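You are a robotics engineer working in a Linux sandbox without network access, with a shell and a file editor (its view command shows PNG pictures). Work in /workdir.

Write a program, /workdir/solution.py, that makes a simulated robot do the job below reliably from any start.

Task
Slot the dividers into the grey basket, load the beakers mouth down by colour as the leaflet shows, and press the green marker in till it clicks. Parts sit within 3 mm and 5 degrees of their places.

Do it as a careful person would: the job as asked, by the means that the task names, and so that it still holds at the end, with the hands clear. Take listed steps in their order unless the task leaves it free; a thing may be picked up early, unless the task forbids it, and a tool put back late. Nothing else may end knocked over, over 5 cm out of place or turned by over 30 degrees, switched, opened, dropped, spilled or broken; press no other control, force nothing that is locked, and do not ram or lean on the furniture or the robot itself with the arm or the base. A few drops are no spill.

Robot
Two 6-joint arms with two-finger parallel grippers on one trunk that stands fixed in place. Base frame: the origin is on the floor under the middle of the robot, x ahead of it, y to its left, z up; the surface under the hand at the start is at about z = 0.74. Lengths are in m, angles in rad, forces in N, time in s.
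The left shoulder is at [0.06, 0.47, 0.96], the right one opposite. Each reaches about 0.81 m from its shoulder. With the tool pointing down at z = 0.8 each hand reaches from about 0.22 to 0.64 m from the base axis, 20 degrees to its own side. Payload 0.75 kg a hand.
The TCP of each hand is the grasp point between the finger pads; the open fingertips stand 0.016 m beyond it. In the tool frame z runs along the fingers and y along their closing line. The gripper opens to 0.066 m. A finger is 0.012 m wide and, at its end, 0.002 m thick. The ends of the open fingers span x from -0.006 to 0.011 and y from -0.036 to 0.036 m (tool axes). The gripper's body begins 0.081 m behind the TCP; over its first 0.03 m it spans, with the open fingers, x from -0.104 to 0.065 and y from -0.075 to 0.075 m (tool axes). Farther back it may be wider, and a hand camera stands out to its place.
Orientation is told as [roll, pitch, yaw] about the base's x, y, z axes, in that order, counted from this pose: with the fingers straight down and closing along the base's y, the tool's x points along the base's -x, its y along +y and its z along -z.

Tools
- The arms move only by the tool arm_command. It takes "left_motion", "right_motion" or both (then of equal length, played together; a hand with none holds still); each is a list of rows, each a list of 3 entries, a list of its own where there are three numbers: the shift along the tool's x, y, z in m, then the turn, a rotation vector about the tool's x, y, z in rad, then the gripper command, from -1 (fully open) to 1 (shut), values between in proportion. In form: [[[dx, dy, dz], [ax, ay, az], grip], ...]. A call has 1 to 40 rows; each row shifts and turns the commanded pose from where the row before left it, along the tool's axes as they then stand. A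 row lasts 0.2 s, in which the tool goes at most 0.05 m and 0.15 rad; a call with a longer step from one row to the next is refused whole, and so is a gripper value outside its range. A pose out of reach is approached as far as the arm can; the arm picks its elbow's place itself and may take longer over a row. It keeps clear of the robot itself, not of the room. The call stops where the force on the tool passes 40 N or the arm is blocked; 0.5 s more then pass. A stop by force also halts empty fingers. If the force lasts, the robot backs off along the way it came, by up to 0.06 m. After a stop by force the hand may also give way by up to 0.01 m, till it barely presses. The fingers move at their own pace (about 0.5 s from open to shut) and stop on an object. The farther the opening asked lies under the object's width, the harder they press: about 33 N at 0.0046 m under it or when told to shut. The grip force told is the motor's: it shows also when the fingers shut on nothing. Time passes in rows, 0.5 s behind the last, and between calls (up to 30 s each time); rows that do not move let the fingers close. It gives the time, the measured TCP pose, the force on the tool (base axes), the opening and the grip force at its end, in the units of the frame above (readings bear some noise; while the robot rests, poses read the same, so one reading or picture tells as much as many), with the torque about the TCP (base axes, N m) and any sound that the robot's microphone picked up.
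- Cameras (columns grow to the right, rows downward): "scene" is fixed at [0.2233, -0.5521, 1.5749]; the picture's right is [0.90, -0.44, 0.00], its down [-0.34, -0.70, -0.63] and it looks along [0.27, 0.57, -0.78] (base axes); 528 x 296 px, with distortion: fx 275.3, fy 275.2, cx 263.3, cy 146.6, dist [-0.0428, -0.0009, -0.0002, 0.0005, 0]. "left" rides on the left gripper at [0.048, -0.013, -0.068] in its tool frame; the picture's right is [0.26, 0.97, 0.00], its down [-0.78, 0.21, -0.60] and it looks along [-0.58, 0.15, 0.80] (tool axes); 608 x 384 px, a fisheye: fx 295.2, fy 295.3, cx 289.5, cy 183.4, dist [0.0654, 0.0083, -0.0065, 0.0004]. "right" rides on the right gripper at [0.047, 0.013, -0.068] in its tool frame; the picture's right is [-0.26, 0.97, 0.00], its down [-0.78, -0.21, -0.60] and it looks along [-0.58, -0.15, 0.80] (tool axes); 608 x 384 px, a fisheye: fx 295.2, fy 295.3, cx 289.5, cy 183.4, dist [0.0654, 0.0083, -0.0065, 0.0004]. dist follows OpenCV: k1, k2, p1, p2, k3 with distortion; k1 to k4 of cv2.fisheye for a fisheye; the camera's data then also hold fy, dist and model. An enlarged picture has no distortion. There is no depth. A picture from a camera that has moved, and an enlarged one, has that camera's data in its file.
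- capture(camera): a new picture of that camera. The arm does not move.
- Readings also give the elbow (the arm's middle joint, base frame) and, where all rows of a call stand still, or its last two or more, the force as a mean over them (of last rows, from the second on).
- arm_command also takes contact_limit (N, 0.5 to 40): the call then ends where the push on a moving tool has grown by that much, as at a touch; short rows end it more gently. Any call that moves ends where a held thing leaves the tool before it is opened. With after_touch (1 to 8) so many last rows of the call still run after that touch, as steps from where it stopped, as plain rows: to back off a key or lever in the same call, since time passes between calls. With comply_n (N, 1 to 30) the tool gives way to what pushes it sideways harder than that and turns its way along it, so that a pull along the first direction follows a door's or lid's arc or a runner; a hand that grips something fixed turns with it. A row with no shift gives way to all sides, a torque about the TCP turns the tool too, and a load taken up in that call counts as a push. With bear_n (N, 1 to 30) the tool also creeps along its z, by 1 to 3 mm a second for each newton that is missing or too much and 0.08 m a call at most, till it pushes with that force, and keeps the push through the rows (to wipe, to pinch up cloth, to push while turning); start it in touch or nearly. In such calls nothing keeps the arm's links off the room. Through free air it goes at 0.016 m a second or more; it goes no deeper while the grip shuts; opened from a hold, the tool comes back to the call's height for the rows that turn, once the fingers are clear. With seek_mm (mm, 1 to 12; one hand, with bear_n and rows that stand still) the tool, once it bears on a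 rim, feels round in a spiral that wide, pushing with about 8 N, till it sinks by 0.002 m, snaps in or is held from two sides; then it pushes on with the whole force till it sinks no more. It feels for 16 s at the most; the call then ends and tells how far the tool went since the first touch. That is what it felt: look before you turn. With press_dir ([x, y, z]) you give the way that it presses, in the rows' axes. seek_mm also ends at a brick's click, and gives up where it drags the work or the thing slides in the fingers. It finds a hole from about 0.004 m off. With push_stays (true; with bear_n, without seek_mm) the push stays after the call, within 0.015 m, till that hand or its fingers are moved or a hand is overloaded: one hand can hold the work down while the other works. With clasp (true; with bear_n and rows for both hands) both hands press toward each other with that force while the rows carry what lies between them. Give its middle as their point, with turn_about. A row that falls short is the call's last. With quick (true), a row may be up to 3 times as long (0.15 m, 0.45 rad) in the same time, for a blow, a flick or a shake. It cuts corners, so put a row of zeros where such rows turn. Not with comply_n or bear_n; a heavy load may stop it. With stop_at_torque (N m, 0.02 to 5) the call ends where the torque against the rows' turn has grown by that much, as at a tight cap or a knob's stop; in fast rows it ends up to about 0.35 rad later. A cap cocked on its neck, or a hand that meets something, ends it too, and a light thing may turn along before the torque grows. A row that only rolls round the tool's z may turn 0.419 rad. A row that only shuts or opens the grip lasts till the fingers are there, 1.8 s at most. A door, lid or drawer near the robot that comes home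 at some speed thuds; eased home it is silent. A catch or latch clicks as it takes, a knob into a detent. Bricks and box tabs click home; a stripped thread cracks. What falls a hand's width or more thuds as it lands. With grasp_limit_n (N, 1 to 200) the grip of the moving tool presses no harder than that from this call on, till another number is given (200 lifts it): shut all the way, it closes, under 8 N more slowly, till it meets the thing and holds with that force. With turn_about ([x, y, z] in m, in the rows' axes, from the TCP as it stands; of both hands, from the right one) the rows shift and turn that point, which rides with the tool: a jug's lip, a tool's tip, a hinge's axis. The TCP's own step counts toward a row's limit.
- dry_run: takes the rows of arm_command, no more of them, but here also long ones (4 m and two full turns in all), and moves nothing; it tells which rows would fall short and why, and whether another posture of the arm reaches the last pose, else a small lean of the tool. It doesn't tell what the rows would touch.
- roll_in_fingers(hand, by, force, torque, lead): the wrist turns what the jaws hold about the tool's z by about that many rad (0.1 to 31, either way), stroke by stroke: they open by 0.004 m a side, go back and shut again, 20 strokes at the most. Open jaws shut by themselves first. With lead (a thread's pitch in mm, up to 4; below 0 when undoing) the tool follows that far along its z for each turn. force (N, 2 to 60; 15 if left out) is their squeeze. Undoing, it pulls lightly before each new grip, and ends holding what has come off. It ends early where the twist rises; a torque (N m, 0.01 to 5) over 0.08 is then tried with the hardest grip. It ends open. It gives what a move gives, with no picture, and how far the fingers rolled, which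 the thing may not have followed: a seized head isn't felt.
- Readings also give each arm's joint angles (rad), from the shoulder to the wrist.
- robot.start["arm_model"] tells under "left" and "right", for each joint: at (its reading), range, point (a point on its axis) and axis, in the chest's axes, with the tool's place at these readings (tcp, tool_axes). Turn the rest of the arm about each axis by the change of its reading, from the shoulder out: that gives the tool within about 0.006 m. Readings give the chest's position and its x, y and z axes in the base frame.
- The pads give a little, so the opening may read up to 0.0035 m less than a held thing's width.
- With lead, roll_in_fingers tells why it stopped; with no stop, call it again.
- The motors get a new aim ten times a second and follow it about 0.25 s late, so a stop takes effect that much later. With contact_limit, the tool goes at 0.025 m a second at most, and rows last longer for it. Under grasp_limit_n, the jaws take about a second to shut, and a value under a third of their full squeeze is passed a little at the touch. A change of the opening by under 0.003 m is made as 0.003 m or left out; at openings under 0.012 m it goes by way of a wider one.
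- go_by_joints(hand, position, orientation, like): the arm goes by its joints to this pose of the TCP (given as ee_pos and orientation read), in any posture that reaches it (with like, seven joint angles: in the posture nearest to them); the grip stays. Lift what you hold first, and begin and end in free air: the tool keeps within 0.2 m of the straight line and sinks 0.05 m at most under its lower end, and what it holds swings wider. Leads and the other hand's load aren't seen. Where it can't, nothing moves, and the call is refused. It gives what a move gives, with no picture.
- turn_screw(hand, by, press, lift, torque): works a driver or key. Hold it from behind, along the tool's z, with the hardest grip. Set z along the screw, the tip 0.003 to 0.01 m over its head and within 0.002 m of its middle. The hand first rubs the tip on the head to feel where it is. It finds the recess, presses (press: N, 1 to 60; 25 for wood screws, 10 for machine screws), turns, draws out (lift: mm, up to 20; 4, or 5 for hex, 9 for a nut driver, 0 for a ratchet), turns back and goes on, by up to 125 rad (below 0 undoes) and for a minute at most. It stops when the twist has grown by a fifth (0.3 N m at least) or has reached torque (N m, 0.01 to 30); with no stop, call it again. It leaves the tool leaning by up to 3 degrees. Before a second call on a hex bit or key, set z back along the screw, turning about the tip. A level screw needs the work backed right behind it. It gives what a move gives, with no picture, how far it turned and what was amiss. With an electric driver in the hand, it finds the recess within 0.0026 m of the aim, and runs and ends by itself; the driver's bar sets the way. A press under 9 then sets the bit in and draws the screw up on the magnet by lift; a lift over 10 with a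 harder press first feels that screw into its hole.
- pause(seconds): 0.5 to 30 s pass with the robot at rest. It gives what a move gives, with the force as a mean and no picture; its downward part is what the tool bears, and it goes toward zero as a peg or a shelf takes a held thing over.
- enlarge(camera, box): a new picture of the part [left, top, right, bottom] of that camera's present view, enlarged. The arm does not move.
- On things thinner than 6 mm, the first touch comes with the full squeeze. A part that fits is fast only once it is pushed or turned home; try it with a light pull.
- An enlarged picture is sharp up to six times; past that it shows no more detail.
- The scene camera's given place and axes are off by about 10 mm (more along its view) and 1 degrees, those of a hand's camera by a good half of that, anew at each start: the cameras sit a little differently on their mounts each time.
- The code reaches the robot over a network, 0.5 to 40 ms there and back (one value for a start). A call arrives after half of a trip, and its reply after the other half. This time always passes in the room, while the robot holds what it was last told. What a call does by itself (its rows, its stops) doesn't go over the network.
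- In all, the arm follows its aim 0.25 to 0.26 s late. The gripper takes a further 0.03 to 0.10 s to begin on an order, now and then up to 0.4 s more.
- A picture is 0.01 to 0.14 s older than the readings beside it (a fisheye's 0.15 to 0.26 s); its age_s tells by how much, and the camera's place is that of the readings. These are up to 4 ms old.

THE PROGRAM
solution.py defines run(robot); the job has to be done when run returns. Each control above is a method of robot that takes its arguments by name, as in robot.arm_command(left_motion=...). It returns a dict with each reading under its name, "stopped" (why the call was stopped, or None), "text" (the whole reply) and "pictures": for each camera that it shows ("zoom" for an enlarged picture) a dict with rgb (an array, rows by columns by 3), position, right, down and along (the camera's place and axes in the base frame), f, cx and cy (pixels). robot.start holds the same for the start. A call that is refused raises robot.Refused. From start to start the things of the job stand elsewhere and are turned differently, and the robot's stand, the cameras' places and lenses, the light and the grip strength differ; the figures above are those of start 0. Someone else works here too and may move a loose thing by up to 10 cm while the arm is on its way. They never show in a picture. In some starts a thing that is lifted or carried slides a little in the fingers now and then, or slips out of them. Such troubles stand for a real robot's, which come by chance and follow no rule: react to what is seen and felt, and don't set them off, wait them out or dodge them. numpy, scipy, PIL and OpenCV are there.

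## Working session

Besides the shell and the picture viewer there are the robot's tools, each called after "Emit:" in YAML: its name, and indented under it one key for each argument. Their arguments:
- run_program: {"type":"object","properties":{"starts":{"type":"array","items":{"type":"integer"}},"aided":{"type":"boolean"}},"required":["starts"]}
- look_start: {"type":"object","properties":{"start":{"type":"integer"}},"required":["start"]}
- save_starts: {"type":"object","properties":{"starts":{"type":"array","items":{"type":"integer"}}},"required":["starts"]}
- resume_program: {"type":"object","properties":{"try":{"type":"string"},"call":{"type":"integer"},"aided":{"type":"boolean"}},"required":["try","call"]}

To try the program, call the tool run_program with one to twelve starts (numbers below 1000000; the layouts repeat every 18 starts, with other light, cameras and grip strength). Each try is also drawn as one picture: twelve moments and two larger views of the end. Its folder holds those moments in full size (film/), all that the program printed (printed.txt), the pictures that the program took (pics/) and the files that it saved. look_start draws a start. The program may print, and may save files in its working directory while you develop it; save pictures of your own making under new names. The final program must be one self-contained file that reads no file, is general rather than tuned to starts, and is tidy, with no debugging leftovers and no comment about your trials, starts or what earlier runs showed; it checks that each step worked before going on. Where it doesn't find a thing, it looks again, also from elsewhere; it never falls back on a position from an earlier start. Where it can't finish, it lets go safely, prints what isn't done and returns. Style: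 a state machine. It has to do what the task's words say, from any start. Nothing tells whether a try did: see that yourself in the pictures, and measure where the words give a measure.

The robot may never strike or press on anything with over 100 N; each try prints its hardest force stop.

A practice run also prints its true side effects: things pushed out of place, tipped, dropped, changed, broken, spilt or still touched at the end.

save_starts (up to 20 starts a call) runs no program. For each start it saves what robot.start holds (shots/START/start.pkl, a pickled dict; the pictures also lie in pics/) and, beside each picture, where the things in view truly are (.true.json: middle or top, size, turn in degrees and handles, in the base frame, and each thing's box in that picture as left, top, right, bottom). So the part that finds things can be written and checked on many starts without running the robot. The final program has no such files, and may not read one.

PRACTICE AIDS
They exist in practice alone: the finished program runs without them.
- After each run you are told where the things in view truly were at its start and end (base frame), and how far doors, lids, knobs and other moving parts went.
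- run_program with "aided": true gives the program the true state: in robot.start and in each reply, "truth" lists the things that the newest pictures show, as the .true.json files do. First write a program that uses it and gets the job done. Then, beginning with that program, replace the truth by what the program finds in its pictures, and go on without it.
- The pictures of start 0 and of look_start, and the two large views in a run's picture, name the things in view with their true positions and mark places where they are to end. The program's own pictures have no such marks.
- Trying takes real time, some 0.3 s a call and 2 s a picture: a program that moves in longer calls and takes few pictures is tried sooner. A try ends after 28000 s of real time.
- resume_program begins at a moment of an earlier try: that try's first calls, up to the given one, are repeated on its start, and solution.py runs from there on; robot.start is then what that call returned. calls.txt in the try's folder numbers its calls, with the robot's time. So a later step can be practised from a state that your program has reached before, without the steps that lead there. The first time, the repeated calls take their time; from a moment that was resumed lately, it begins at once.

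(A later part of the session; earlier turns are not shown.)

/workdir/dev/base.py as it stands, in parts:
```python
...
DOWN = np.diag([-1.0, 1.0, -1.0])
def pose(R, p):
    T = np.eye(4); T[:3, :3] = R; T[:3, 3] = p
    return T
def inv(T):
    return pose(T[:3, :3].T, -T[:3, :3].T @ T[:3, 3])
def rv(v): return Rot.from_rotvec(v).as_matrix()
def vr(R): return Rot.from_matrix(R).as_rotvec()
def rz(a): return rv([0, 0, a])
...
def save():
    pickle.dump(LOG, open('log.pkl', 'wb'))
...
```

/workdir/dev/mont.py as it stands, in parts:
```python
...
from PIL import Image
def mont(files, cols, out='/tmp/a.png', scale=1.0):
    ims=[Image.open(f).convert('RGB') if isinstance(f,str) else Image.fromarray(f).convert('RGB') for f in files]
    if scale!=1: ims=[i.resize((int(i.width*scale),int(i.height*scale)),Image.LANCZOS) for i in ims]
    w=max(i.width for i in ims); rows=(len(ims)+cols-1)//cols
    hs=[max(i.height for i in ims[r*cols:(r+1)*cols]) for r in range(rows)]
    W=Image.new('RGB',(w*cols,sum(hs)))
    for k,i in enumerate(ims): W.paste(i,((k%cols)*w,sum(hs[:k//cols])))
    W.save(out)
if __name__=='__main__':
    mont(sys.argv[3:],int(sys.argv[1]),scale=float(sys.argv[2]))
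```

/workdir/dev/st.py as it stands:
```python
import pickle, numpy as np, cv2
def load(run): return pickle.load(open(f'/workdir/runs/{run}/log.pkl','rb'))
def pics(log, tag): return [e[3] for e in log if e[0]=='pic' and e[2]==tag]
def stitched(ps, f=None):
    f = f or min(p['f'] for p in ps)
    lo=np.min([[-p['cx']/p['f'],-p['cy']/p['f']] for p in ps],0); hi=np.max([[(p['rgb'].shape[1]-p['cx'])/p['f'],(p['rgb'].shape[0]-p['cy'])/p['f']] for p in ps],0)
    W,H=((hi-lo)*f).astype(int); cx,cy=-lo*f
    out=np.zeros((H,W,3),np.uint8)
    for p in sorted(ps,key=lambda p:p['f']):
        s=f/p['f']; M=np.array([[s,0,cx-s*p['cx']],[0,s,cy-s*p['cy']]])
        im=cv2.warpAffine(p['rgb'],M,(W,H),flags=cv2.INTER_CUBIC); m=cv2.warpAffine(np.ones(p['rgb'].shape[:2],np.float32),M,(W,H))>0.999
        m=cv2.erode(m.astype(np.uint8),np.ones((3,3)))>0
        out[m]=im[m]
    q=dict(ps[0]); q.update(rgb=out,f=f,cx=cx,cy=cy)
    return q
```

View /tmp/top.png

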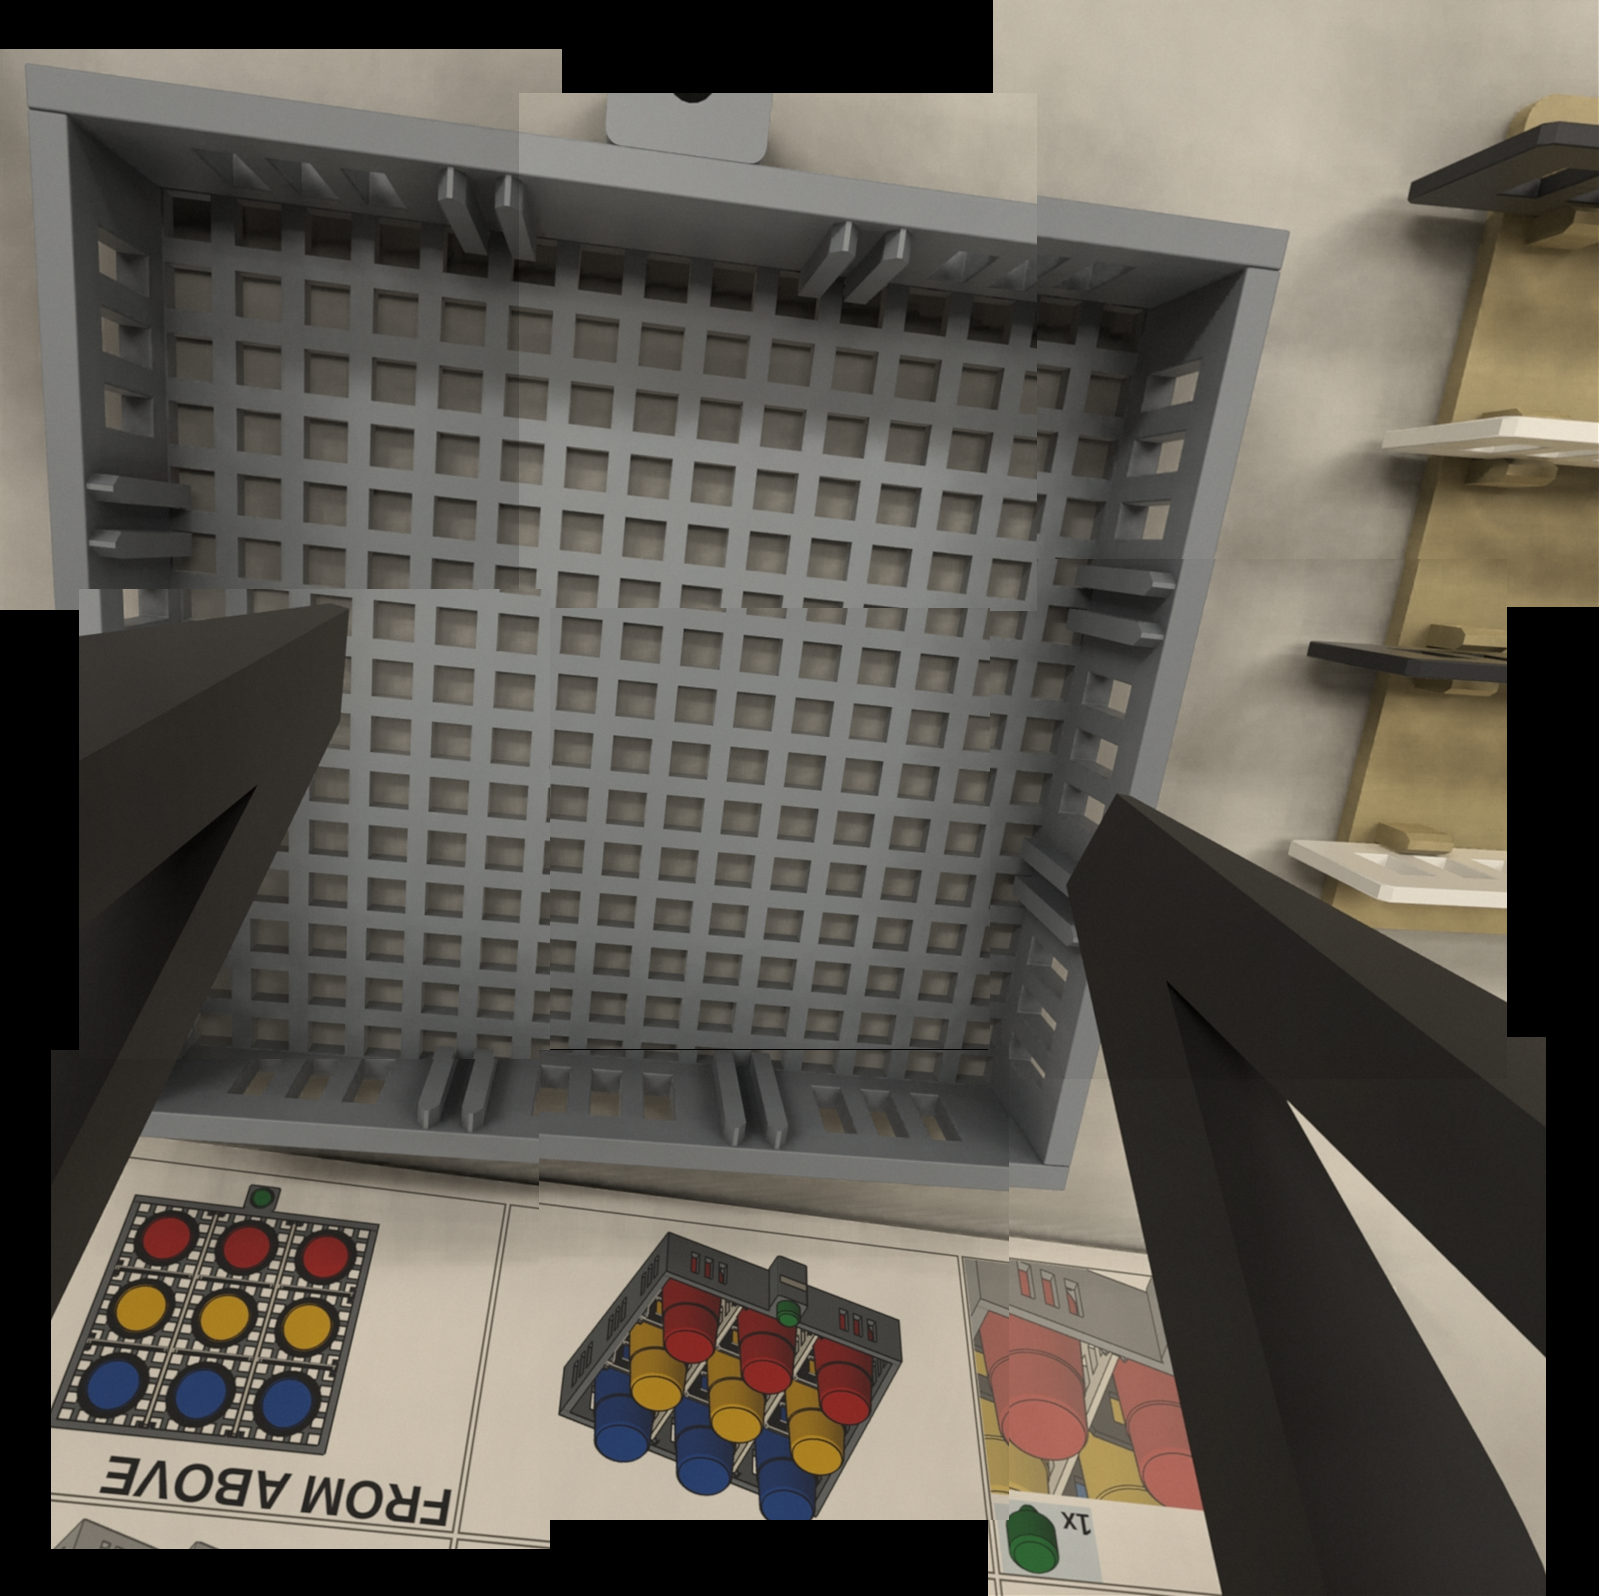

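View /tmp/rack.png

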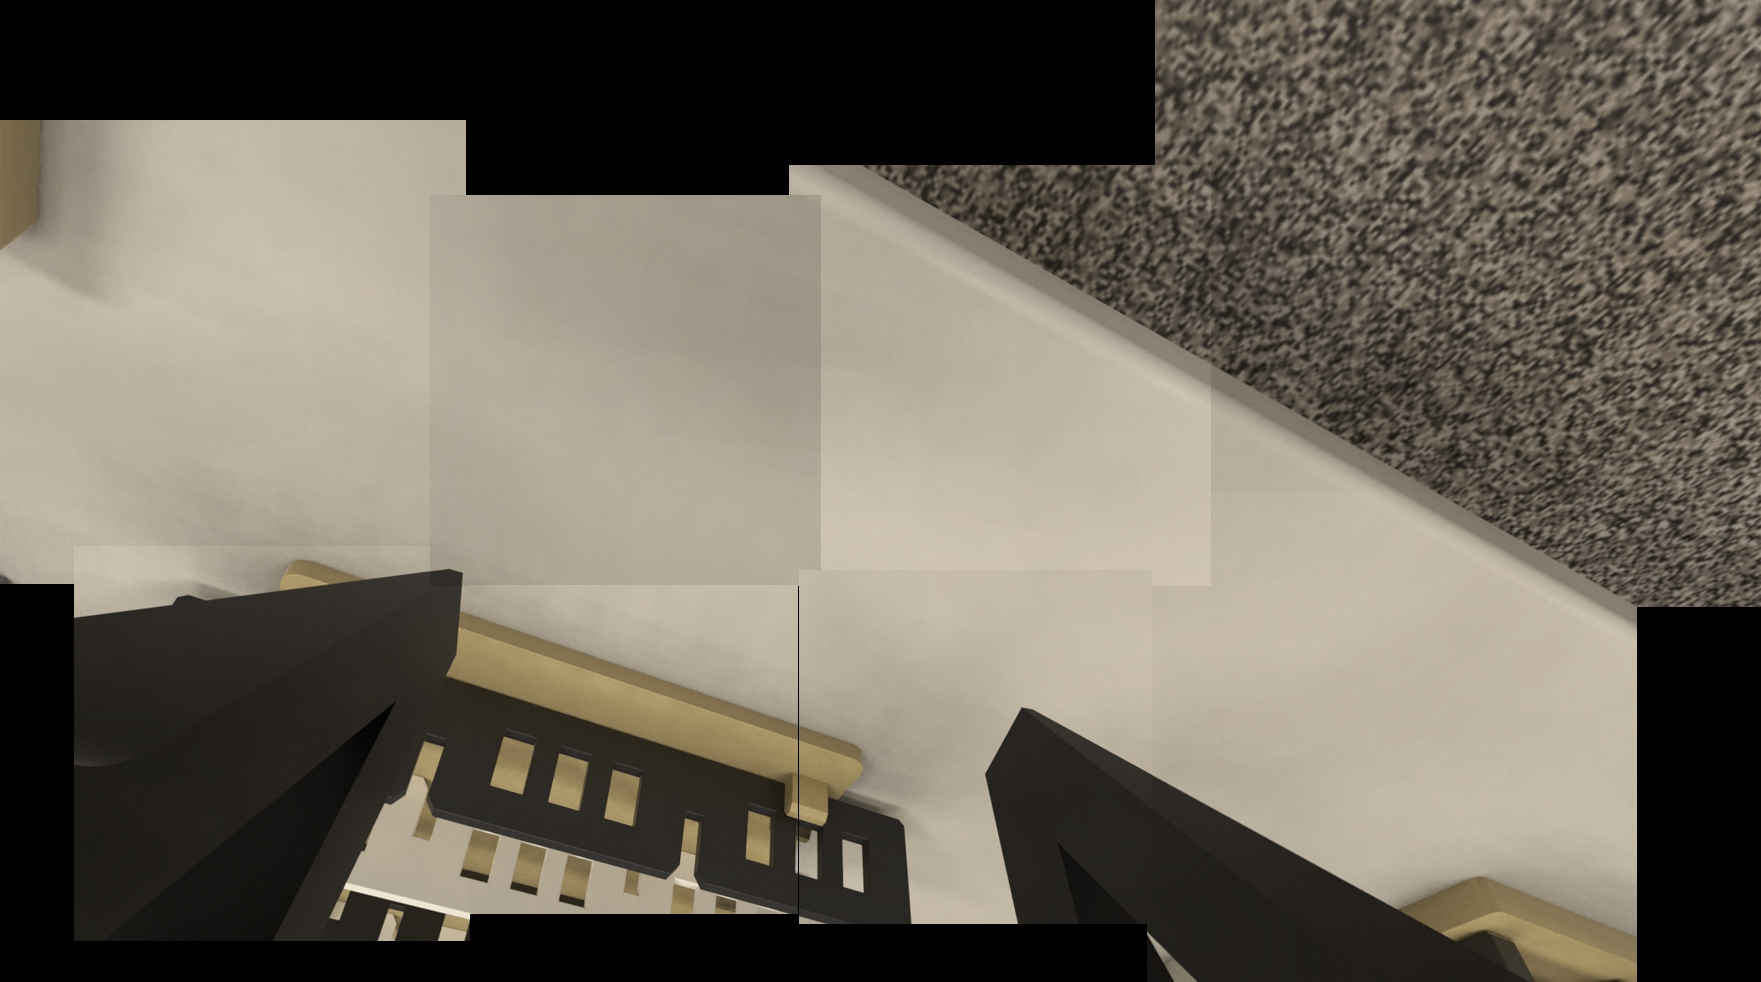

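View /tmp/ribs.png

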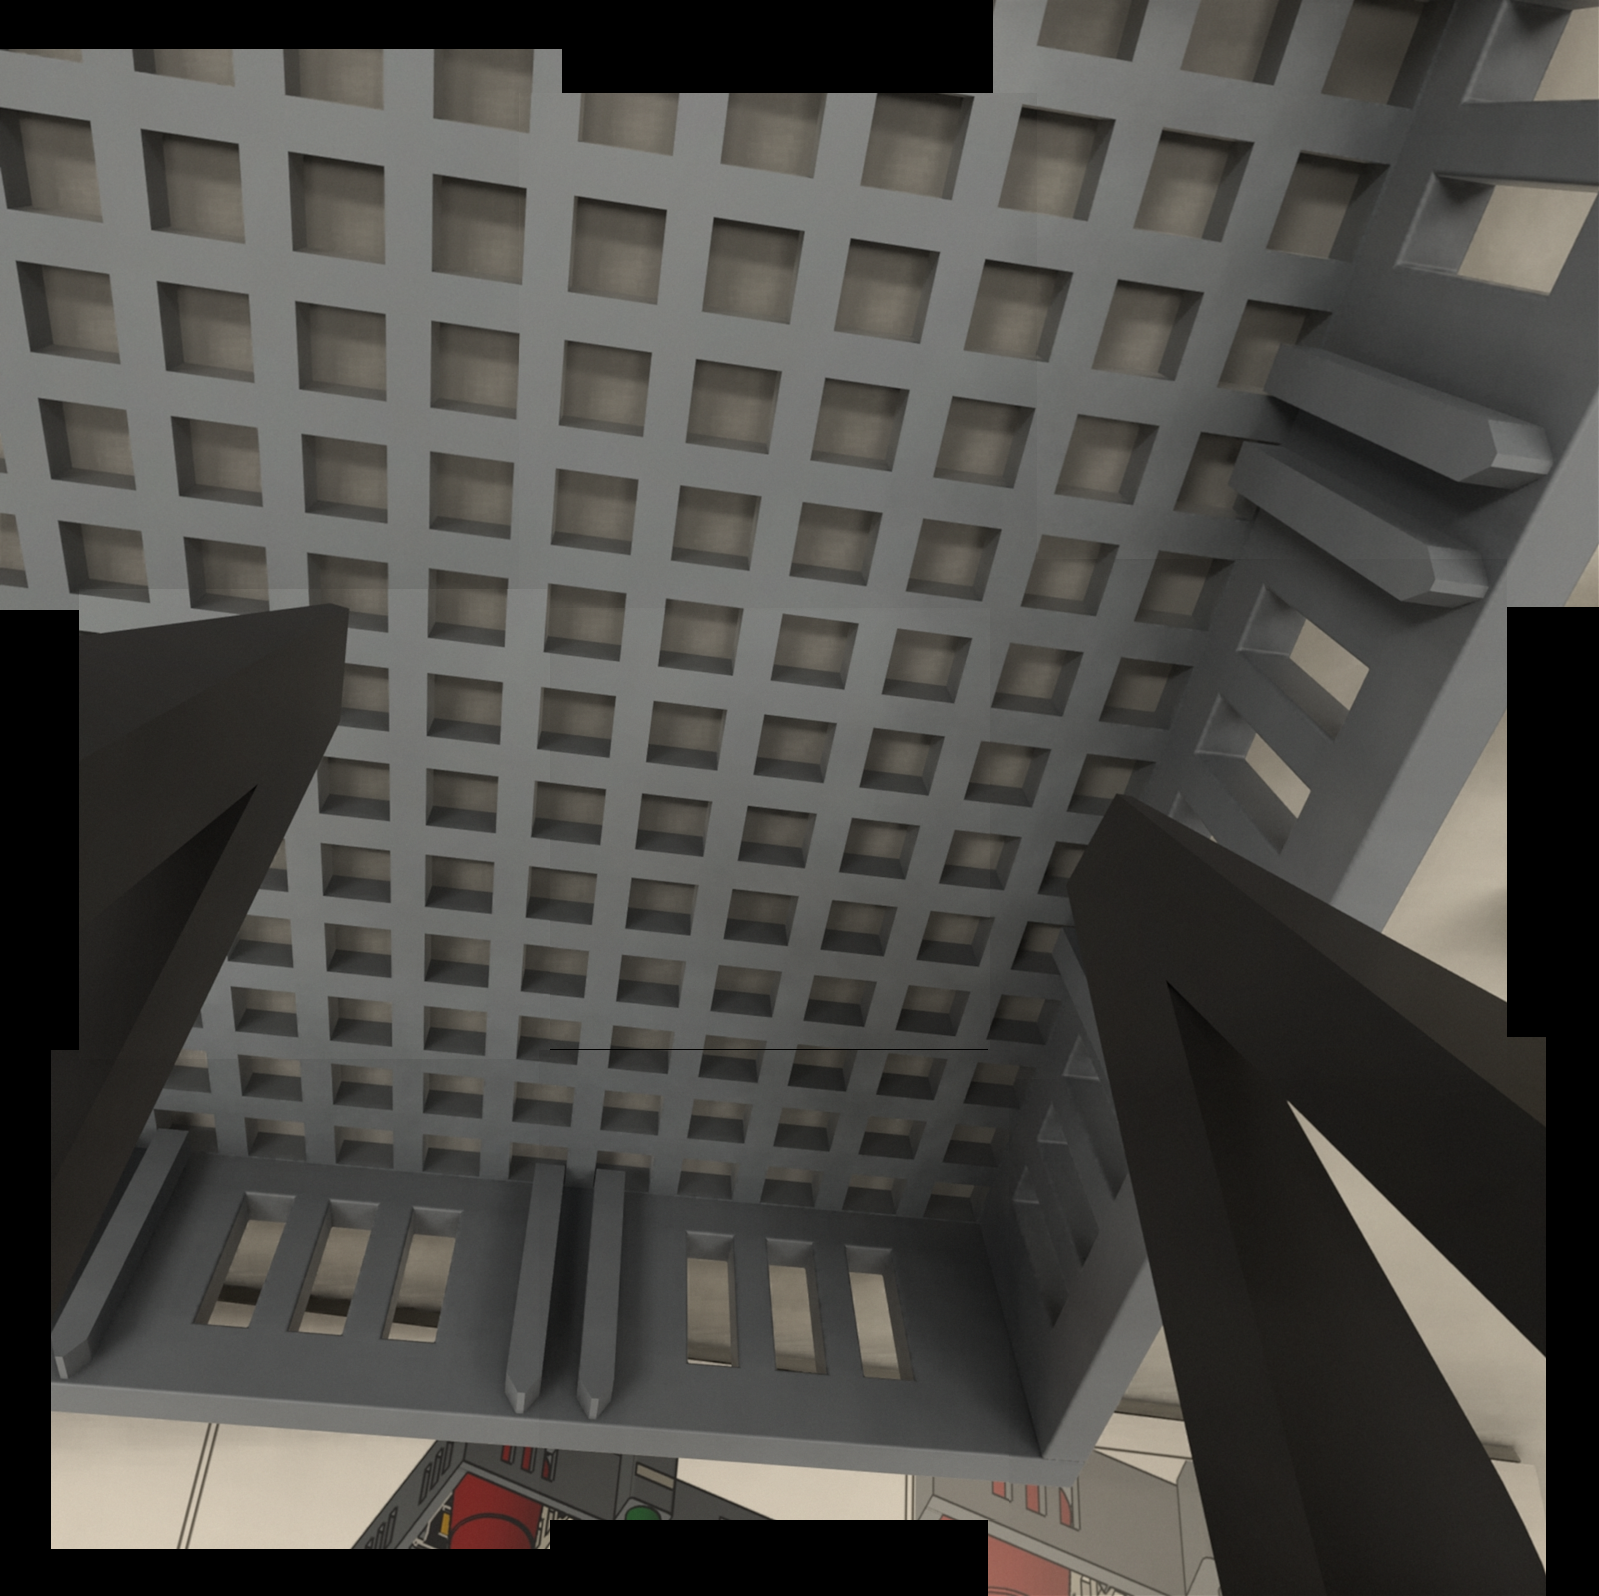

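View /tmp/rack2.png

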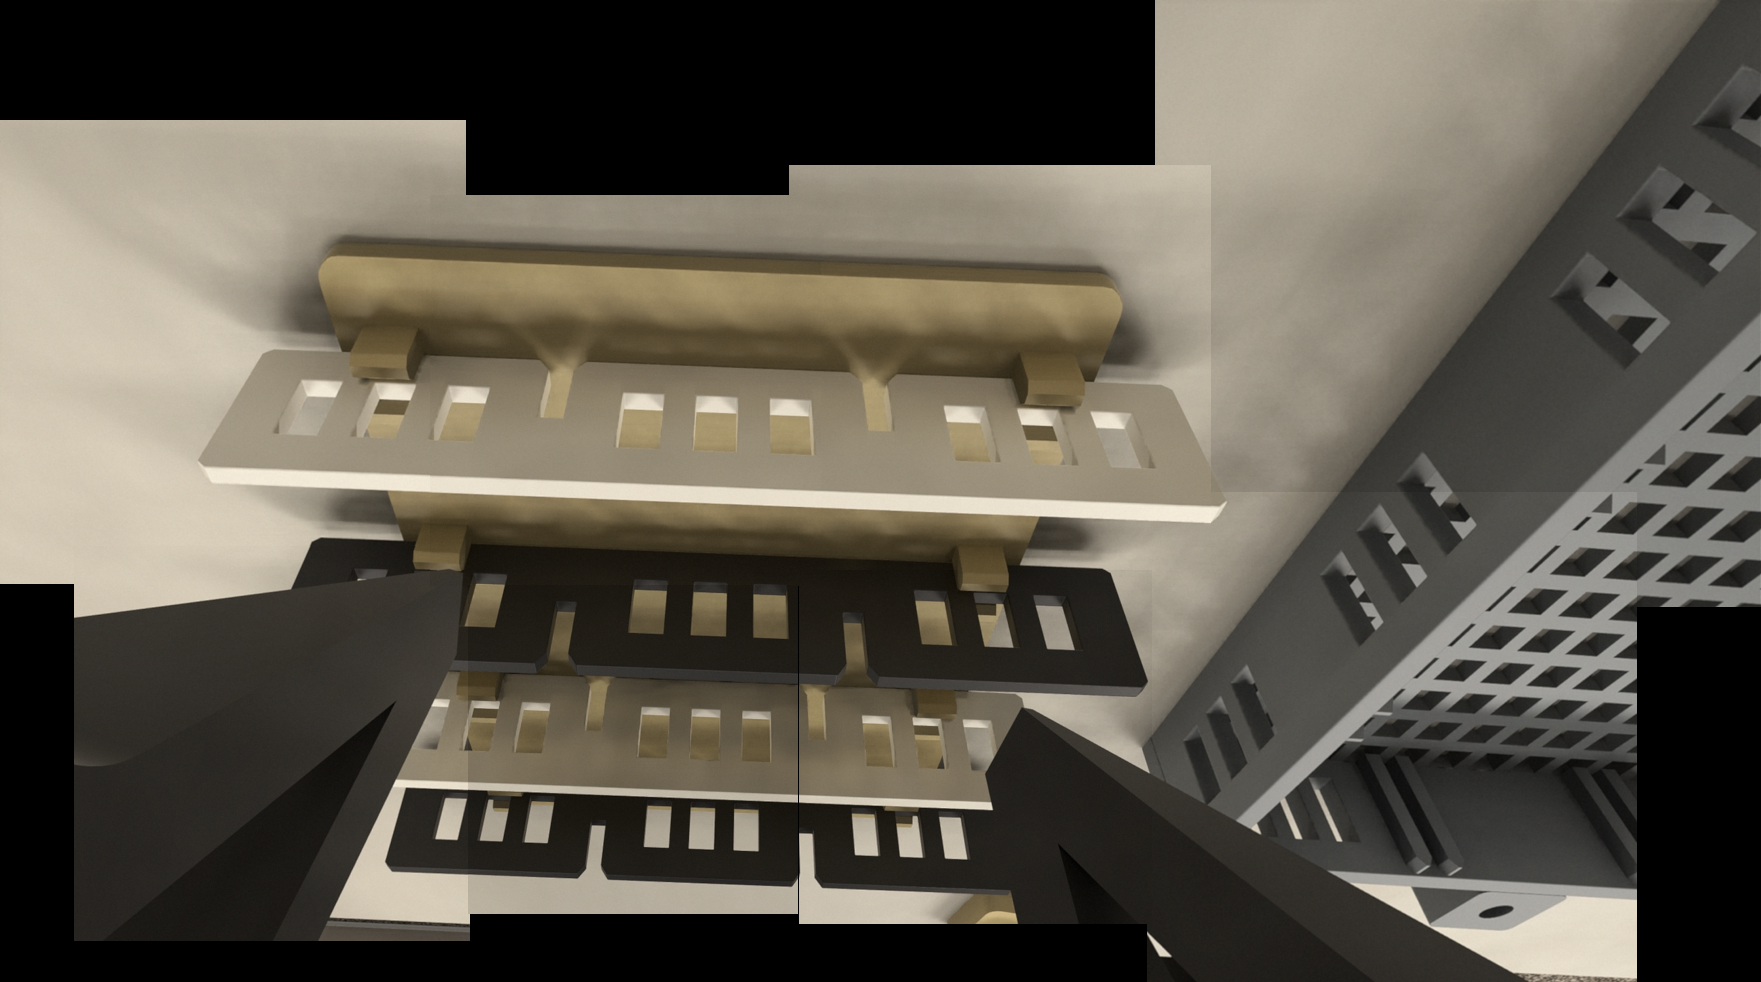

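```bash
cd /workdir; cat > dev/vis0.py <<'EOF'
import numpy as np, cv2, sys
sys.path.insert(0,'/workdir/dev')
from base import pose, inv, rv, vr, rz, ry, rx, read_pose, DOWN
from scipy.optimize import least_squares
class View:
    def __init__(s, p):
        s.rgb = p['rgb']; s.h, s.w = s.rgb.shape[:2]
        R = np.array([p['right'], p['down'], p['along']]).T
        U,_,V = np.linalg.svd(R)
        s.T = pose(U@V, p['position'])
        s.f = np.array([p['f'], p.get('fy', p['f'])]); s.c = np.array([p['cx'], p['cy']])
        s.model = p.get('model'); s.k = p.get('dist')
        s.grey = np.log(cv2.GaussianBlur(s.rgb.astype(np.float32).mean(2), (0, 0), 0.7) + 15)
    def project(s, P):
        if s.model == 'fisheye':
            r = np.hypot(P[..., 0], P[..., 1]) + 1e-12; t = np.arctan2(r, P[..., 2]); t2 = t * t; k = s.k
            g = t * (1 + t2 * (k[0] + t2 * (k[1] + t2 * (k[2] + t2 * k[3])))) / r
        else:
            g = 1 / np.maximum(P[..., 2], 1e-4)
        return P[..., :2] * g[..., None] * s.f + s.c
    def rays(s, uv):
        x = (np.asarray(uv,float) - s.c) / s.f
        if s.model == 'fisheye':
            d = np.linalg.norm(x, axis=-1) + 1e-12; t = d.copy(); k = s.k
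            for _ in range(8):
                t2 = t*t; t = d / (1 + t2 * (k[0] + t2 * (k[1] + t2 * (k[2] + t2 * k[3]))))
            return np.concatenate([x * (np.sin(t) / d)[..., None], np.cos(t)[..., None]], -1)
        v = np.concatenate([x, np.ones(x.shape[:-1] + (1,))], -1)
        return v / np.linalg.norm(v, axis=-1, keepdims=True)
def xf(T, P): return P @ T[:3, :3].T + T[:3, 3]
def hit(view, T_oc, uv, axis, val):
    "back-project pixels on the object's plane axis=val; T_oc: camera in the object frame"
    d = view.rays(uv) @ T_oc[:3, :3].T; o = T_oc[:3, 3]
    return o + d * ((val - o[axis]) / d[..., axis])[..., None]
def pnp(view, X, uv, T0):
    X=np.array(X,float); uv=np.array(uv,float)
    def f(x): return (view.project(xf(T0 @ pose(rv(x[:3]), x[3:]), X)) - uv).ravel()
    r = least_squares(f, np.zeros(6)); x = r.x
    return T0 @ pose(rv(x[:3]), x[3:]), r.fun
def ortho(view, T_co, origin, ex, ey, nx, ny, res):
    u, v = np.meshgrid(np.arange(nx), np.arange(ny))
    P = np.array(origin) + (u*res)[..., None] * np.array(ex) + (v*res)[..., None] * np.array(ey)
    m = view.project(xf(T_co, P)).astype(np.float32)
    return cv2.remap(view.rgb, m[..., 0], m[..., 1], cv2.INTER_CUBIC)
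EOF
python3 - <<'EOF'
import sys; sys.path.insert(0,'/workdir/dev')
from st import *; from vis0 import *
np.set_printoptions(precision=2,suppress=True,linewidth=160)
log=load('005_start13')
for t in ['top','ribs']:
    print(t,[np.round(p['position'],4).tolist() for p in pics(log,t)])
# white divider face in rack2 view
v=View(stitched(pics(log,'rack2')))
T0=inv(v.T)@pose(rz(np.radians(91)),[0.554,0.502,0.746])
# basket from the ribs view
v2=View(stitched(pics(log,'top')))
Tb=inv(v2.T)@pose(rz(np.radians(-91)),[0.517+0.013,0.223,0.74])
a,b=0.1175,0.110
X=[[a,-b,.052],[-a,-b,.052],[-a,b,.052],[a-.007,-b+.007,.052],[-a+.007,-b+.007,.052],[-a+.007,b-.007,.052]]
uv=[(25,64),(1290,231),(1063,1190),(67,115),(1246,268),(1044,1162)]
T,res=pnp(v2,X,uv,Tb); print(res, (inv(Tb)@T)[:3,3]*1e3, np.degrees(vr((inv(Tb)@T)[:3,:3])))
Toc=inv(T)
print('floor corners',[hit(v2,Toc,np.array(u),2,z)*1e3 for z in(0.003,0.005) for u in [(162,188),(1146,309)]])
print('rib tips',hit(v2,Toc,np.array([(450,168),(508,175),(848,222),(903,230)]),1,-b+.007)*1e3)
print('rib tips',hit(v2,Toc,np.array([(88,487),(90,543)]),0,a-.007)*1e3, hit(v2,Toc,np.array([(1174,584),(1163,635)]),0,-a+.007)*1e3)
print('boss',hit(v2,Toc,np.array([(606,120),(771,120),(693,103),(690,154)]),2,.052)*1e3)
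print('holes',hit(v2,Toc,np.array([(173,197),(211,202),(173,233),(211,238),(236,204),(281,209),(305,212),(351,218),(174,268),(211,272)]),2,.004)*1e3)
EOF
```

```text
top [[0.4913, 0.2081, 1.0433], [0.4913, 0.2081, 1.0432], [0.4913, 0.2081, 1.0432], [0.4913, 0.2081, 1.0432], [0.4914, 0.2081, 1.0436], [0.4915, 0.208, 1.044], [0.4916, 0.208, 1.0444], [0.4916, 0.208, 1.0446], [0.4916, 0.208, 1.0448]]
ribs [[0.4763, 0.2558, 0.8856], [0.4763, 0.2558, 0.8856], [0.4763, 0.2558, 0.8855], [0.4763, 0.2558, 0.8854], [0.4763, 0.2558, 0.8854], [0.4763, 0.2558, 0.8854], [0.4763, 0.2558, 0.8853], [0.4763, 0.2558, 0.8853], [0.4763, 0.2558, 0.8853]]
[-2.12 -0.99 -0.91  0.28  0.38 -1.87  2.52  1.19  0.87 -0.88 -0.87  2.37] [ 2.76 19.52 -2.31] [ 1.26 -2.65  4.49]
floor corners [array([ 109.68, -101.68,    3.  ]), array([-113.56, -101.51,    3.  ]), array([ 109.11, -101.35,    5.  ]), array([-112.66, -101.19,    5.  ])]
rib tips [[  45.2  -103.     49.58]
 [  34.63 -103.     49.92]
 [ -30.49 -103.     46.94]
 [ -41.74 -103.     46.08]]
rib tips [[110.5  -42.04  57.33]
 [110.5  -32.01  58.61]] [[-110.5   -42.24   51.61]
 [-110.5   -31.44   51.86]]
boss [[  17.3  -113.17   52.  ]
 [ -12.83 -116.65   52.  ]
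 [   1.75 -117.61   52.  ]
 [   1.56 -109.63   52.  ]]
holes [[ 107.24 -100.08    4.  ]
 [  99.44 -100.01    4.  ]
 [ 107.63  -93.28    4.  ]
 [  99.76  -93.18    4.  ]
 [  94.27 -100.21    4.  ]
 [  84.9  -100.29    4.  ]
 [  79.87 -100.28    4.  ]
 [  70.17 -100.2     4.  ]
 [ 107.81  -86.57    4.  ]
 [ 100.07  -86.61    4.  ]]
```

```bash
cd /workdir; cat > dev/meas1.py <<'EOF'
import sys; sys.path.insert(0,'/workdir/dev')
from st import *; from vis0 import *
from PIL import Image
np.set_printoptions(precision=2,suppress=True,linewidth=160)
def sample(view, P, D, span):
    "P points, D tangents in the camera frame -> uv, n, offsets to the best edge, strength"
    uv = view.project(P); t = view.project(P + 1e-4 * D) - uv
    t /= np.linalg.norm(t, axis=1)[:, None]; n = np.c_[-t[:, 1], t[:, 0]]
    s = np.arange(-span - 2, span + 2.01, 0.5)
    prof = 0
    for k in (-1.5, 0, 1.5):
        m = (uv[:, None] + n[:, None] * s[None, :, None] + k * t[:, None]).astype(np.float32)
        prof = prof + cv2.remap(view.grey, m[..., 0], m[..., 1], cv2.INTER_CUBIC, borderMode=cv2.BORDER_REPLICATE) / 3
    g = prof[:, 2:] - prof[:, :-2]
    return uv, n, s[1:-1], g
def peaks(s, g, sign, span):
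    a = np.where(sign[:, None] == 0, np.abs(g), g * sign[:, None])
    pk = np.zeros_like(a, bool); pk[:, 1:-1] = (a[:, 1:-1] >= a[:, :-2]) & (a[:, 1:-1] > a[:, 2:])
    sc = np.where(pk, np.minimum(a,0.15) * np.exp(-0.5 * (s / span) ** 2), 0)
    i = np.clip(sc.argmax(1), 1, len(s) - 2); r = np.arange(len(a))
    den = a[r, i - 1] - 2 * a[r, i] + a[r, i + 1]
    return s[i] + 0.25 * (a[r, i - 1] - a[r, i + 1]) / np.minimum(den, -1e-9), np.where(sc.max(1) > 0, a[r, i], 0)
if __name__=='__main__':
    log=load('005_start13')
    ps=pics(log,'top')
    v=View(stitched(ps[:4]))
    v2=View(stitched(ps))
    Tb=inv(v2.T)@pose(rz(np.radians(-91)),[0.517+0.013,0.223,0.74])
    log=load('004_start13')
    v=View(pics(log,'v2z')[0])
    Tb=inv(v.T)@pose(rz(np.radians(-91)),[0.517+0.013,0.223,0.74])
    vf=View(pics(log,'v2')[0])
    a,b=0.1175,0.110
    X=[[a,-b,.052],[-a,-b,.052],[-a,b,.052],[a-.007,-b+.007,.052]]
    T,res=pnp(vf,X,[(1274-1216,50),(1695-1216,93),(1592-1216,321),(1284-1216,63)],Tb); print(res,(inv(Tb)@T)[:3,3]*1e3, np.degrees(vr((inv(Tb)@T)[:3,:3])))
    def edges(g):
        a,b,t,H,zf,px,py,hx,hy=g
        S=[]
        for (x,y,sg) in ((a,b,0),(a-t,b-t,0)):
            c=np.array([[x,y,H],[-x,y,H],[-x,-y,H],[x,-y,H]])
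            for i in range(4):
                for f in np.linspace(0.05,0.95,40): S.append(np.r_[c[i]+f*(c[(i+1)%4]-c[i]),c[(i+1)%4]-c[i],sg,0])
        for i in range(-6,7):
            for j in np.arange(-5.5,6):
                c=np.array([[i*px+hx,j*py+hy,zf],[i*px-hx,j*py+hy,zf],[i*px-hx,j*py-hy,zf],[i*px+hx,j*py-hy,zf]])
                for k in range(4): S.append(np.r_[(c[k]+c[(k+1)%4])/2,c[(k+1)%4]-c[k],1,1])
        S=np.array(S); S[:,3:6]/=np.linalg.norm(S[:,3:6],axis=1)[:,None]
        return S
    g0=np.array([a,b,.007,.052,.004,.0146,.0146,.0048,.0048])
    def fit(views,Ts,g0,spans,free,kinds):
        for span in spans:
            S=edges(g0); M=[]
            for v,T in zip(views,Ts):
                P=xf(T,S[:,:3]); uv,n,s,gr=sample(v,P,S[:,3:6]@T[:3,:3].T,span*v.f[0]/300)
                off,st=peaks(s,gr,S[:,6],span*v.f[0]/300)
                ok=(st>0.02)&(uv[:,0]>5)&(uv[:,1]>5)&(uv[:,0]<v.w-5)&(uv[:,1]<v.h-5)&np.isin(S[:,7],kinds)
                gi=cv2.erode(v.rgb.max(2),np.ones((9,9)))
                ok[ok]=gi[uv[ok,1].astype(int),uv[ok,0].astype(int)]>48
                M.append((ok,(uv+n*off[:,None])[ok],n[ok]))
            def f(x):
                g=g0.copy(); g[free]+=x[:len(free)]; S=edges(g) if len(free) else S0; r=[]
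                for i,(v,T,(ok,u,n)) in enumerate(zip(views,Ts,M)):
                    d=x[len(free)+6*i:][:6]
                    r.append(((v.project(xf(T@pose(rv(d[:3]),d[3:]),S[ok,:3]))-u)*n).sum(1))
                return np.concatenate(r)
            S0=S
            r=least_squares(f,np.zeros(len(free)+6*len(views)),loss='cauchy',f_scale=span/5,x_scale=0.001,max_nfev=12)
            g0=g0.copy(); g0[free]+=r.x[:len(free)]
            Ts=[T@pose(rv(r.x[len(free)+6*i:][:3]),r.x[len(free)+6*i+3:][:3]) for i,T in enumerate(Ts)]
            print(span,g0*1e3,'med',np.median(abs(r.fun)),len(r.fun))
        return Ts,g0
    Ts,g=fit([vf],[T],g0,[6,4,3],[],[0])
    Ts,g=fit([vf,v],Ts*2,g,[3,2],[],[0,1])
    Ts,g=fit([vf,v],Ts,g,[2,1.5,1.5,1],[1,2,4,5,6,7,8],[0,1])
    print(Ts[0]-Ts[1])
    pickle.dump((Ts,g),open('/tmp/m1.pkl','wb'))
    o=ortho(v,Ts[1],[0.13,-0.145,g[4]],[-1,0,0],[0,1,0],1040,1040,0.00025)
    o2=ortho(v,Ts[1],[0.13,-0.145,.052],[-1,0,0],[0,1,0],1040,1040,0.00025)
    Image.fromarray(np.hstack([o,o2])).save('/tmp/a.png')
EOF
python3 dev/meas1.py
```

```text
[-0.98  0.23  0.07 -0.15 -0.21  0.11  1.08 -0.18] [-3.44  7.97 -2.7 ] [ 3.67 -2.73  2.51]
6 [117.5 110.    7.   52.    4.   14.6  14.6   4.8   4.8] med 0.48741076149672935 186
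4 [117.5 110.    7.   52.    4.   14.6  14.6   4.8   4.8] med 0.38877214552852624 183
3 [117.5 110.    7.   52.    4.   14.6  14.6   4.8   4.8] med 0.3626614607373775 180
3 [117.5 110.    7.   52.    4.   14.6  14.6   4.8   4.8] med 0.9921260345118613 539
2 [117.5 110.    7.   52.    4.   14.6  14.6   4.8   4.8] med 0.7299163973610812 494
2 [117.5  110.38   6.93  52.     8.5   14.75  14.69   4.79   4.51] med 0.38200526563050796 505
1.5 [117.5  110.06   6.85  52.     9.93  14.72  14.64   4.78   4.24] med 0.2339824857975162 545
1.5 [117.5  109.69   6.87  52.    10.6   14.66  14.59   4.76   4.23] med 0.2803519511242866 555
1 [117.5  109.35   6.86  52.    11.05  14.63  14.56   4.75   4.23] med 0.2206539652756048 505
[[ 0.   -0.01  0.04 -0.  ]
 [ 0.01  0.   -0.    0.  ]
 [-0.03 -0.01  0.   -0.  ]
 [ 0.    0.    0.    0.  ]]
```

View /tmp/a.png

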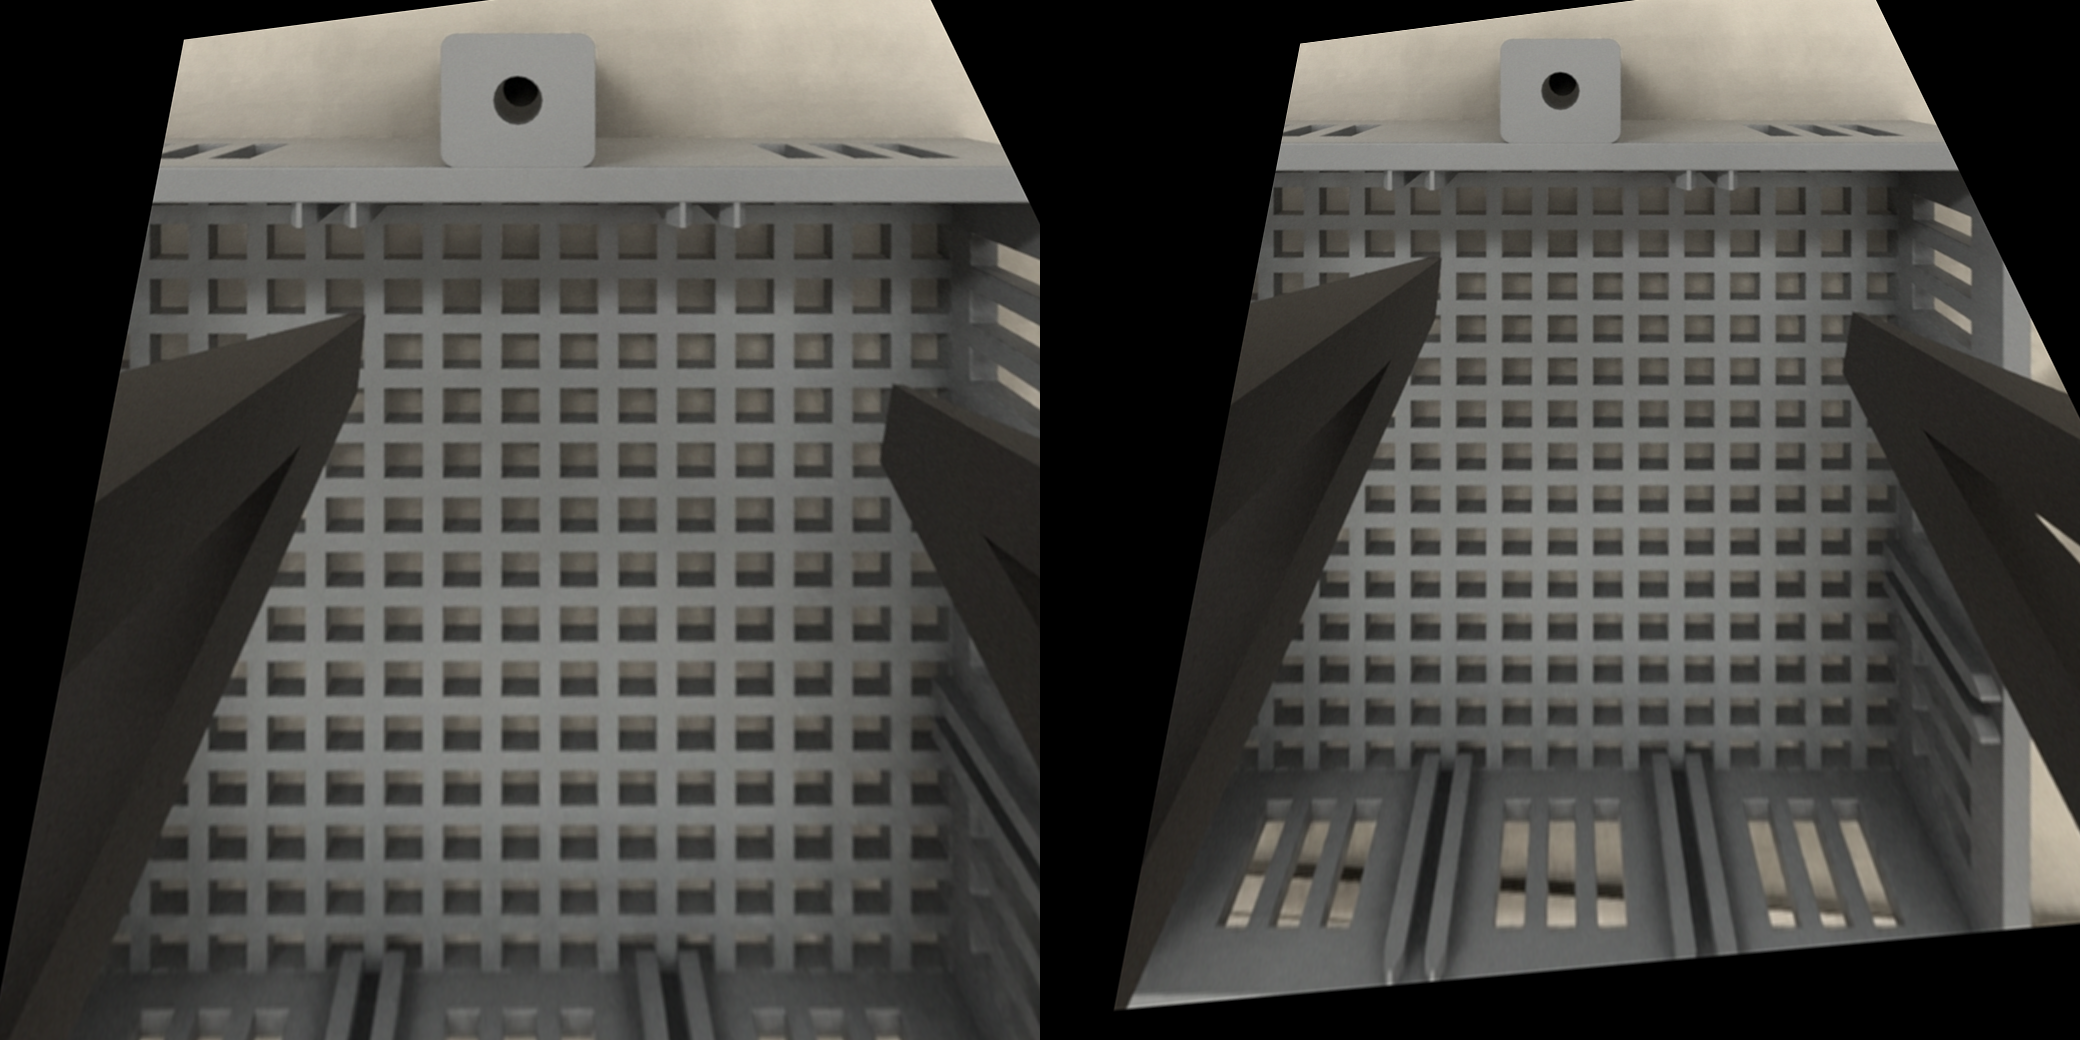

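```bash
cd /workdir; cat > dev/meas2.py <<'EOF'
import sys; sys.path.insert(0,'/workdir/dev')
from meas1 import *
def edges(g):
    a,b,t,H,zf,px,py,hx,hy=g
    S=[]
    for (x,y,sg) in ((a,b,0),(a-t,b-t,0)):
        c=np.array([[x,y,H],[-x,y,H],[-x,-y,H],[x,-y,H]])
        f=np.linspace(0.05,0.95,40)[:,None]
        for i in range(4):
            d=c[(i+1)%4]-c[i]
            S.append(np.c_[c[i]+f*d,np.tile(d,(40,1)),np.full(40,sg),np.zeros(40)])
    I,J=[m.ravel() for m in np.meshgrid(np.arange(-6,7),np.arange(-6,7))]; o=np.ones(len(I))
    for dx,dy,d in ((0,hy,(-1,0,0)),(-hx,0,(0,-1,0)),(0,-hy,(1,0,0)),(hx,0,(0,1,0))):
        S.append(np.c_[I*px+dx,J*py+dy,zf*o,np.tile(d,(len(I),1)),o,o])
    S=np.vstack(S); S[:,3:6]/=np.linalg.norm(S[:,3:6],axis=1)[:,None]
    return S
def fit(views,Ts,g0,spans,free,kinds,verbose=True):
    for span in spans:
        S=edges(g0); M=[]
        for v,T in zip(views,Ts):
            P=xf(T,S[:,:3]); uv,n,s,gr=sample(v,P,S[:,3:6]@T[:3,:3].T,span*v.f[0]/300)
            off,st=peaks(s,gr,S[:,6],span*v.f[0]/300)
            ok=(st>0.02)&(uv[:,0]>5)&(uv[:,1]>5)&(uv[:,0]<v.w-5)&(uv[:,1]<v.h-5)&np.isin(S[:,7],kinds)&(P[:,2]>0.02)
            gi=cv2.erode(v.rgb.max(2),np.ones((9,9)))
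            ok[ok]=gi[uv[ok,1].astype(int),uv[ok,0].astype(int)]>48
            M.append((ok,(uv+n*off[:,None])[ok],n[ok]))
        def f(x):
            g=g0.copy(); g[free]+=x[:len(free)]; S=edges(g) if len(free) else S0; r=[]
            for i,(v,T,(ok,u,n)) in enumerate(zip(views,Ts,M)):
                d=x[len(free)+6*i:][:6]
                r.append(((v.project(xf(T@pose(rv(d[:3]),d[3:]),S[ok,:3]))-u)*n).sum(1)*300/v.f[0])
            return np.concatenate(r)
        S0=S
        r=least_squares(f,np.zeros(len(free)+6*len(views)),loss='cauchy',f_scale=span/5,x_scale=0.001,max_nfev=25)
        g0=g0.copy(); g0[free]+=r.x[:len(free)]
        Ts=[T@pose(rv(r.x[len(free)+6*i:][:3]),r.x[len(free)+6*i+3:][:3]) for i,T in enumerate(Ts)]
        if verbose: print(span,g0*1e3,'med',np.median(abs(r.fun)),len(r.fun))
    return Ts,g0
if __name__=='__main__':
    log=load('004_start13'); log5=load('005_start13')
    v=View(pics(log,'v2z')[0]); vf=View(pics(log,'v2')[0])
    Ts,g=pickle.load(open('/tmp/m1.pkl','rb'))
    g=np.array([.1175,.110,.007,.052,.005,.01467,.01367,.0048,.0043])
    Ts,g=fit([vf],Ts[:1],g,[4,3],[],[0])
    Ts,g=fit([vf,v],Ts*2,g,[3,2,1.5],[],[0,1])
    W=vf.T@Ts[0]
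    views=[vf,v]
    for lg,tag in [(log,'v1'),(log,'v0'),(log,'v3'),(log,'v4'),(log5,'top_f'),(log5,'side_f'),(log5,'ribs_f')]:
        u=View(pics(lg,tag)[0]); T=inv(u.T)@W
        (T,),_=fit([u],[T],g,[14,10,6,4,3],[],[0],False)
        (T,),_=fit([u],[T],g,[3,2],[],[0,1],False)
        print(tag); (T,),_=fit([u],[T],g,[1.5],[],[0,1])
        print((u.T@T)[:3,3]*1e3,np.degrees(vr((u.T@T)[:3,:3]@rz(np.radians(91)))))
        views.append(u); Ts.append(T)
    pickle.dump((views,Ts,g),open('/tmp/m2.pkl','wb'))
EOF
python3 dev/meas2.py
```

```text
4 [117.5  110.     7.    52.     5.    14.67  13.67   4.8    4.3 ] med 0.39900241611867593 184
3 [117.5  110.     7.    52.     5.    14.67  13.67   4.8    4.3 ] med 0.37498820645522846 180
3 [117.5  110.     7.    52.     5.    14.67  13.67   4.8    4.3 ] med 0.1486491775272382 813
2 [117.5  110.     7.    52.     5.    14.67  13.67   4.8    4.3 ] med 0.09361510553193997 746
1.5 [117.5  110.     7.    52.     5.    14.67  13.67   4.8    4.3 ] med 0.09121588138812031 726
v1
1.5 [117.5  110.     7.    52.     5.    14.67  13.67   4.8    4.3 ] med 0.43021728688930816 306
[539.64 223.58 735.06] [ 0.52 -2.09  2.67]
v0
1.5 [117.5  110.     7.    52.     5.    14.67  13.67   4.8    4.3 ] med 0.125756656354526 558
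[539.24 223.3  739.  ] [ 0.95 -2.68  2.8 ]
v3
1.5 [117.5  110.     7.    52.     5.    14.67  13.67   4.8    4.3 ] med 0.42084949478592687 279
[541.85 219.12 732.8 ] [ 0.65 -2.06  2.6 ]
v4
1.5 [117.5  110.     7.    52.     5.    14.67  13.67   4.8    4.3 ] med 0.6399916433009086 206
[537.89 216.16 733.21] [ 4.93 -2.94  3.4 ]
top_f
1.5 [117.5  110.     7.    52.     5.    14.67  13.67   4.8    4.3 ] med 0.9290435576222505 523
[554.33 215.87 738.71] [-11.36  -7.9    1.44]
side_f
1.5 [117.5  110.     7.    52.     5.    14.67  13.67   4.8    4.3 ] med 0.2220694239618281 224
[543.07 221.18 733.48] [ 0.81 -2.17  2.56]
ribs_f
1.5 [117.5  110.     7.    52.     5.    14.67  13.67   4.8    4.3 ] med 0.30144147138580474 158
[532.08 221.32 734.27] [-0.52 -3.34  1.55]
```

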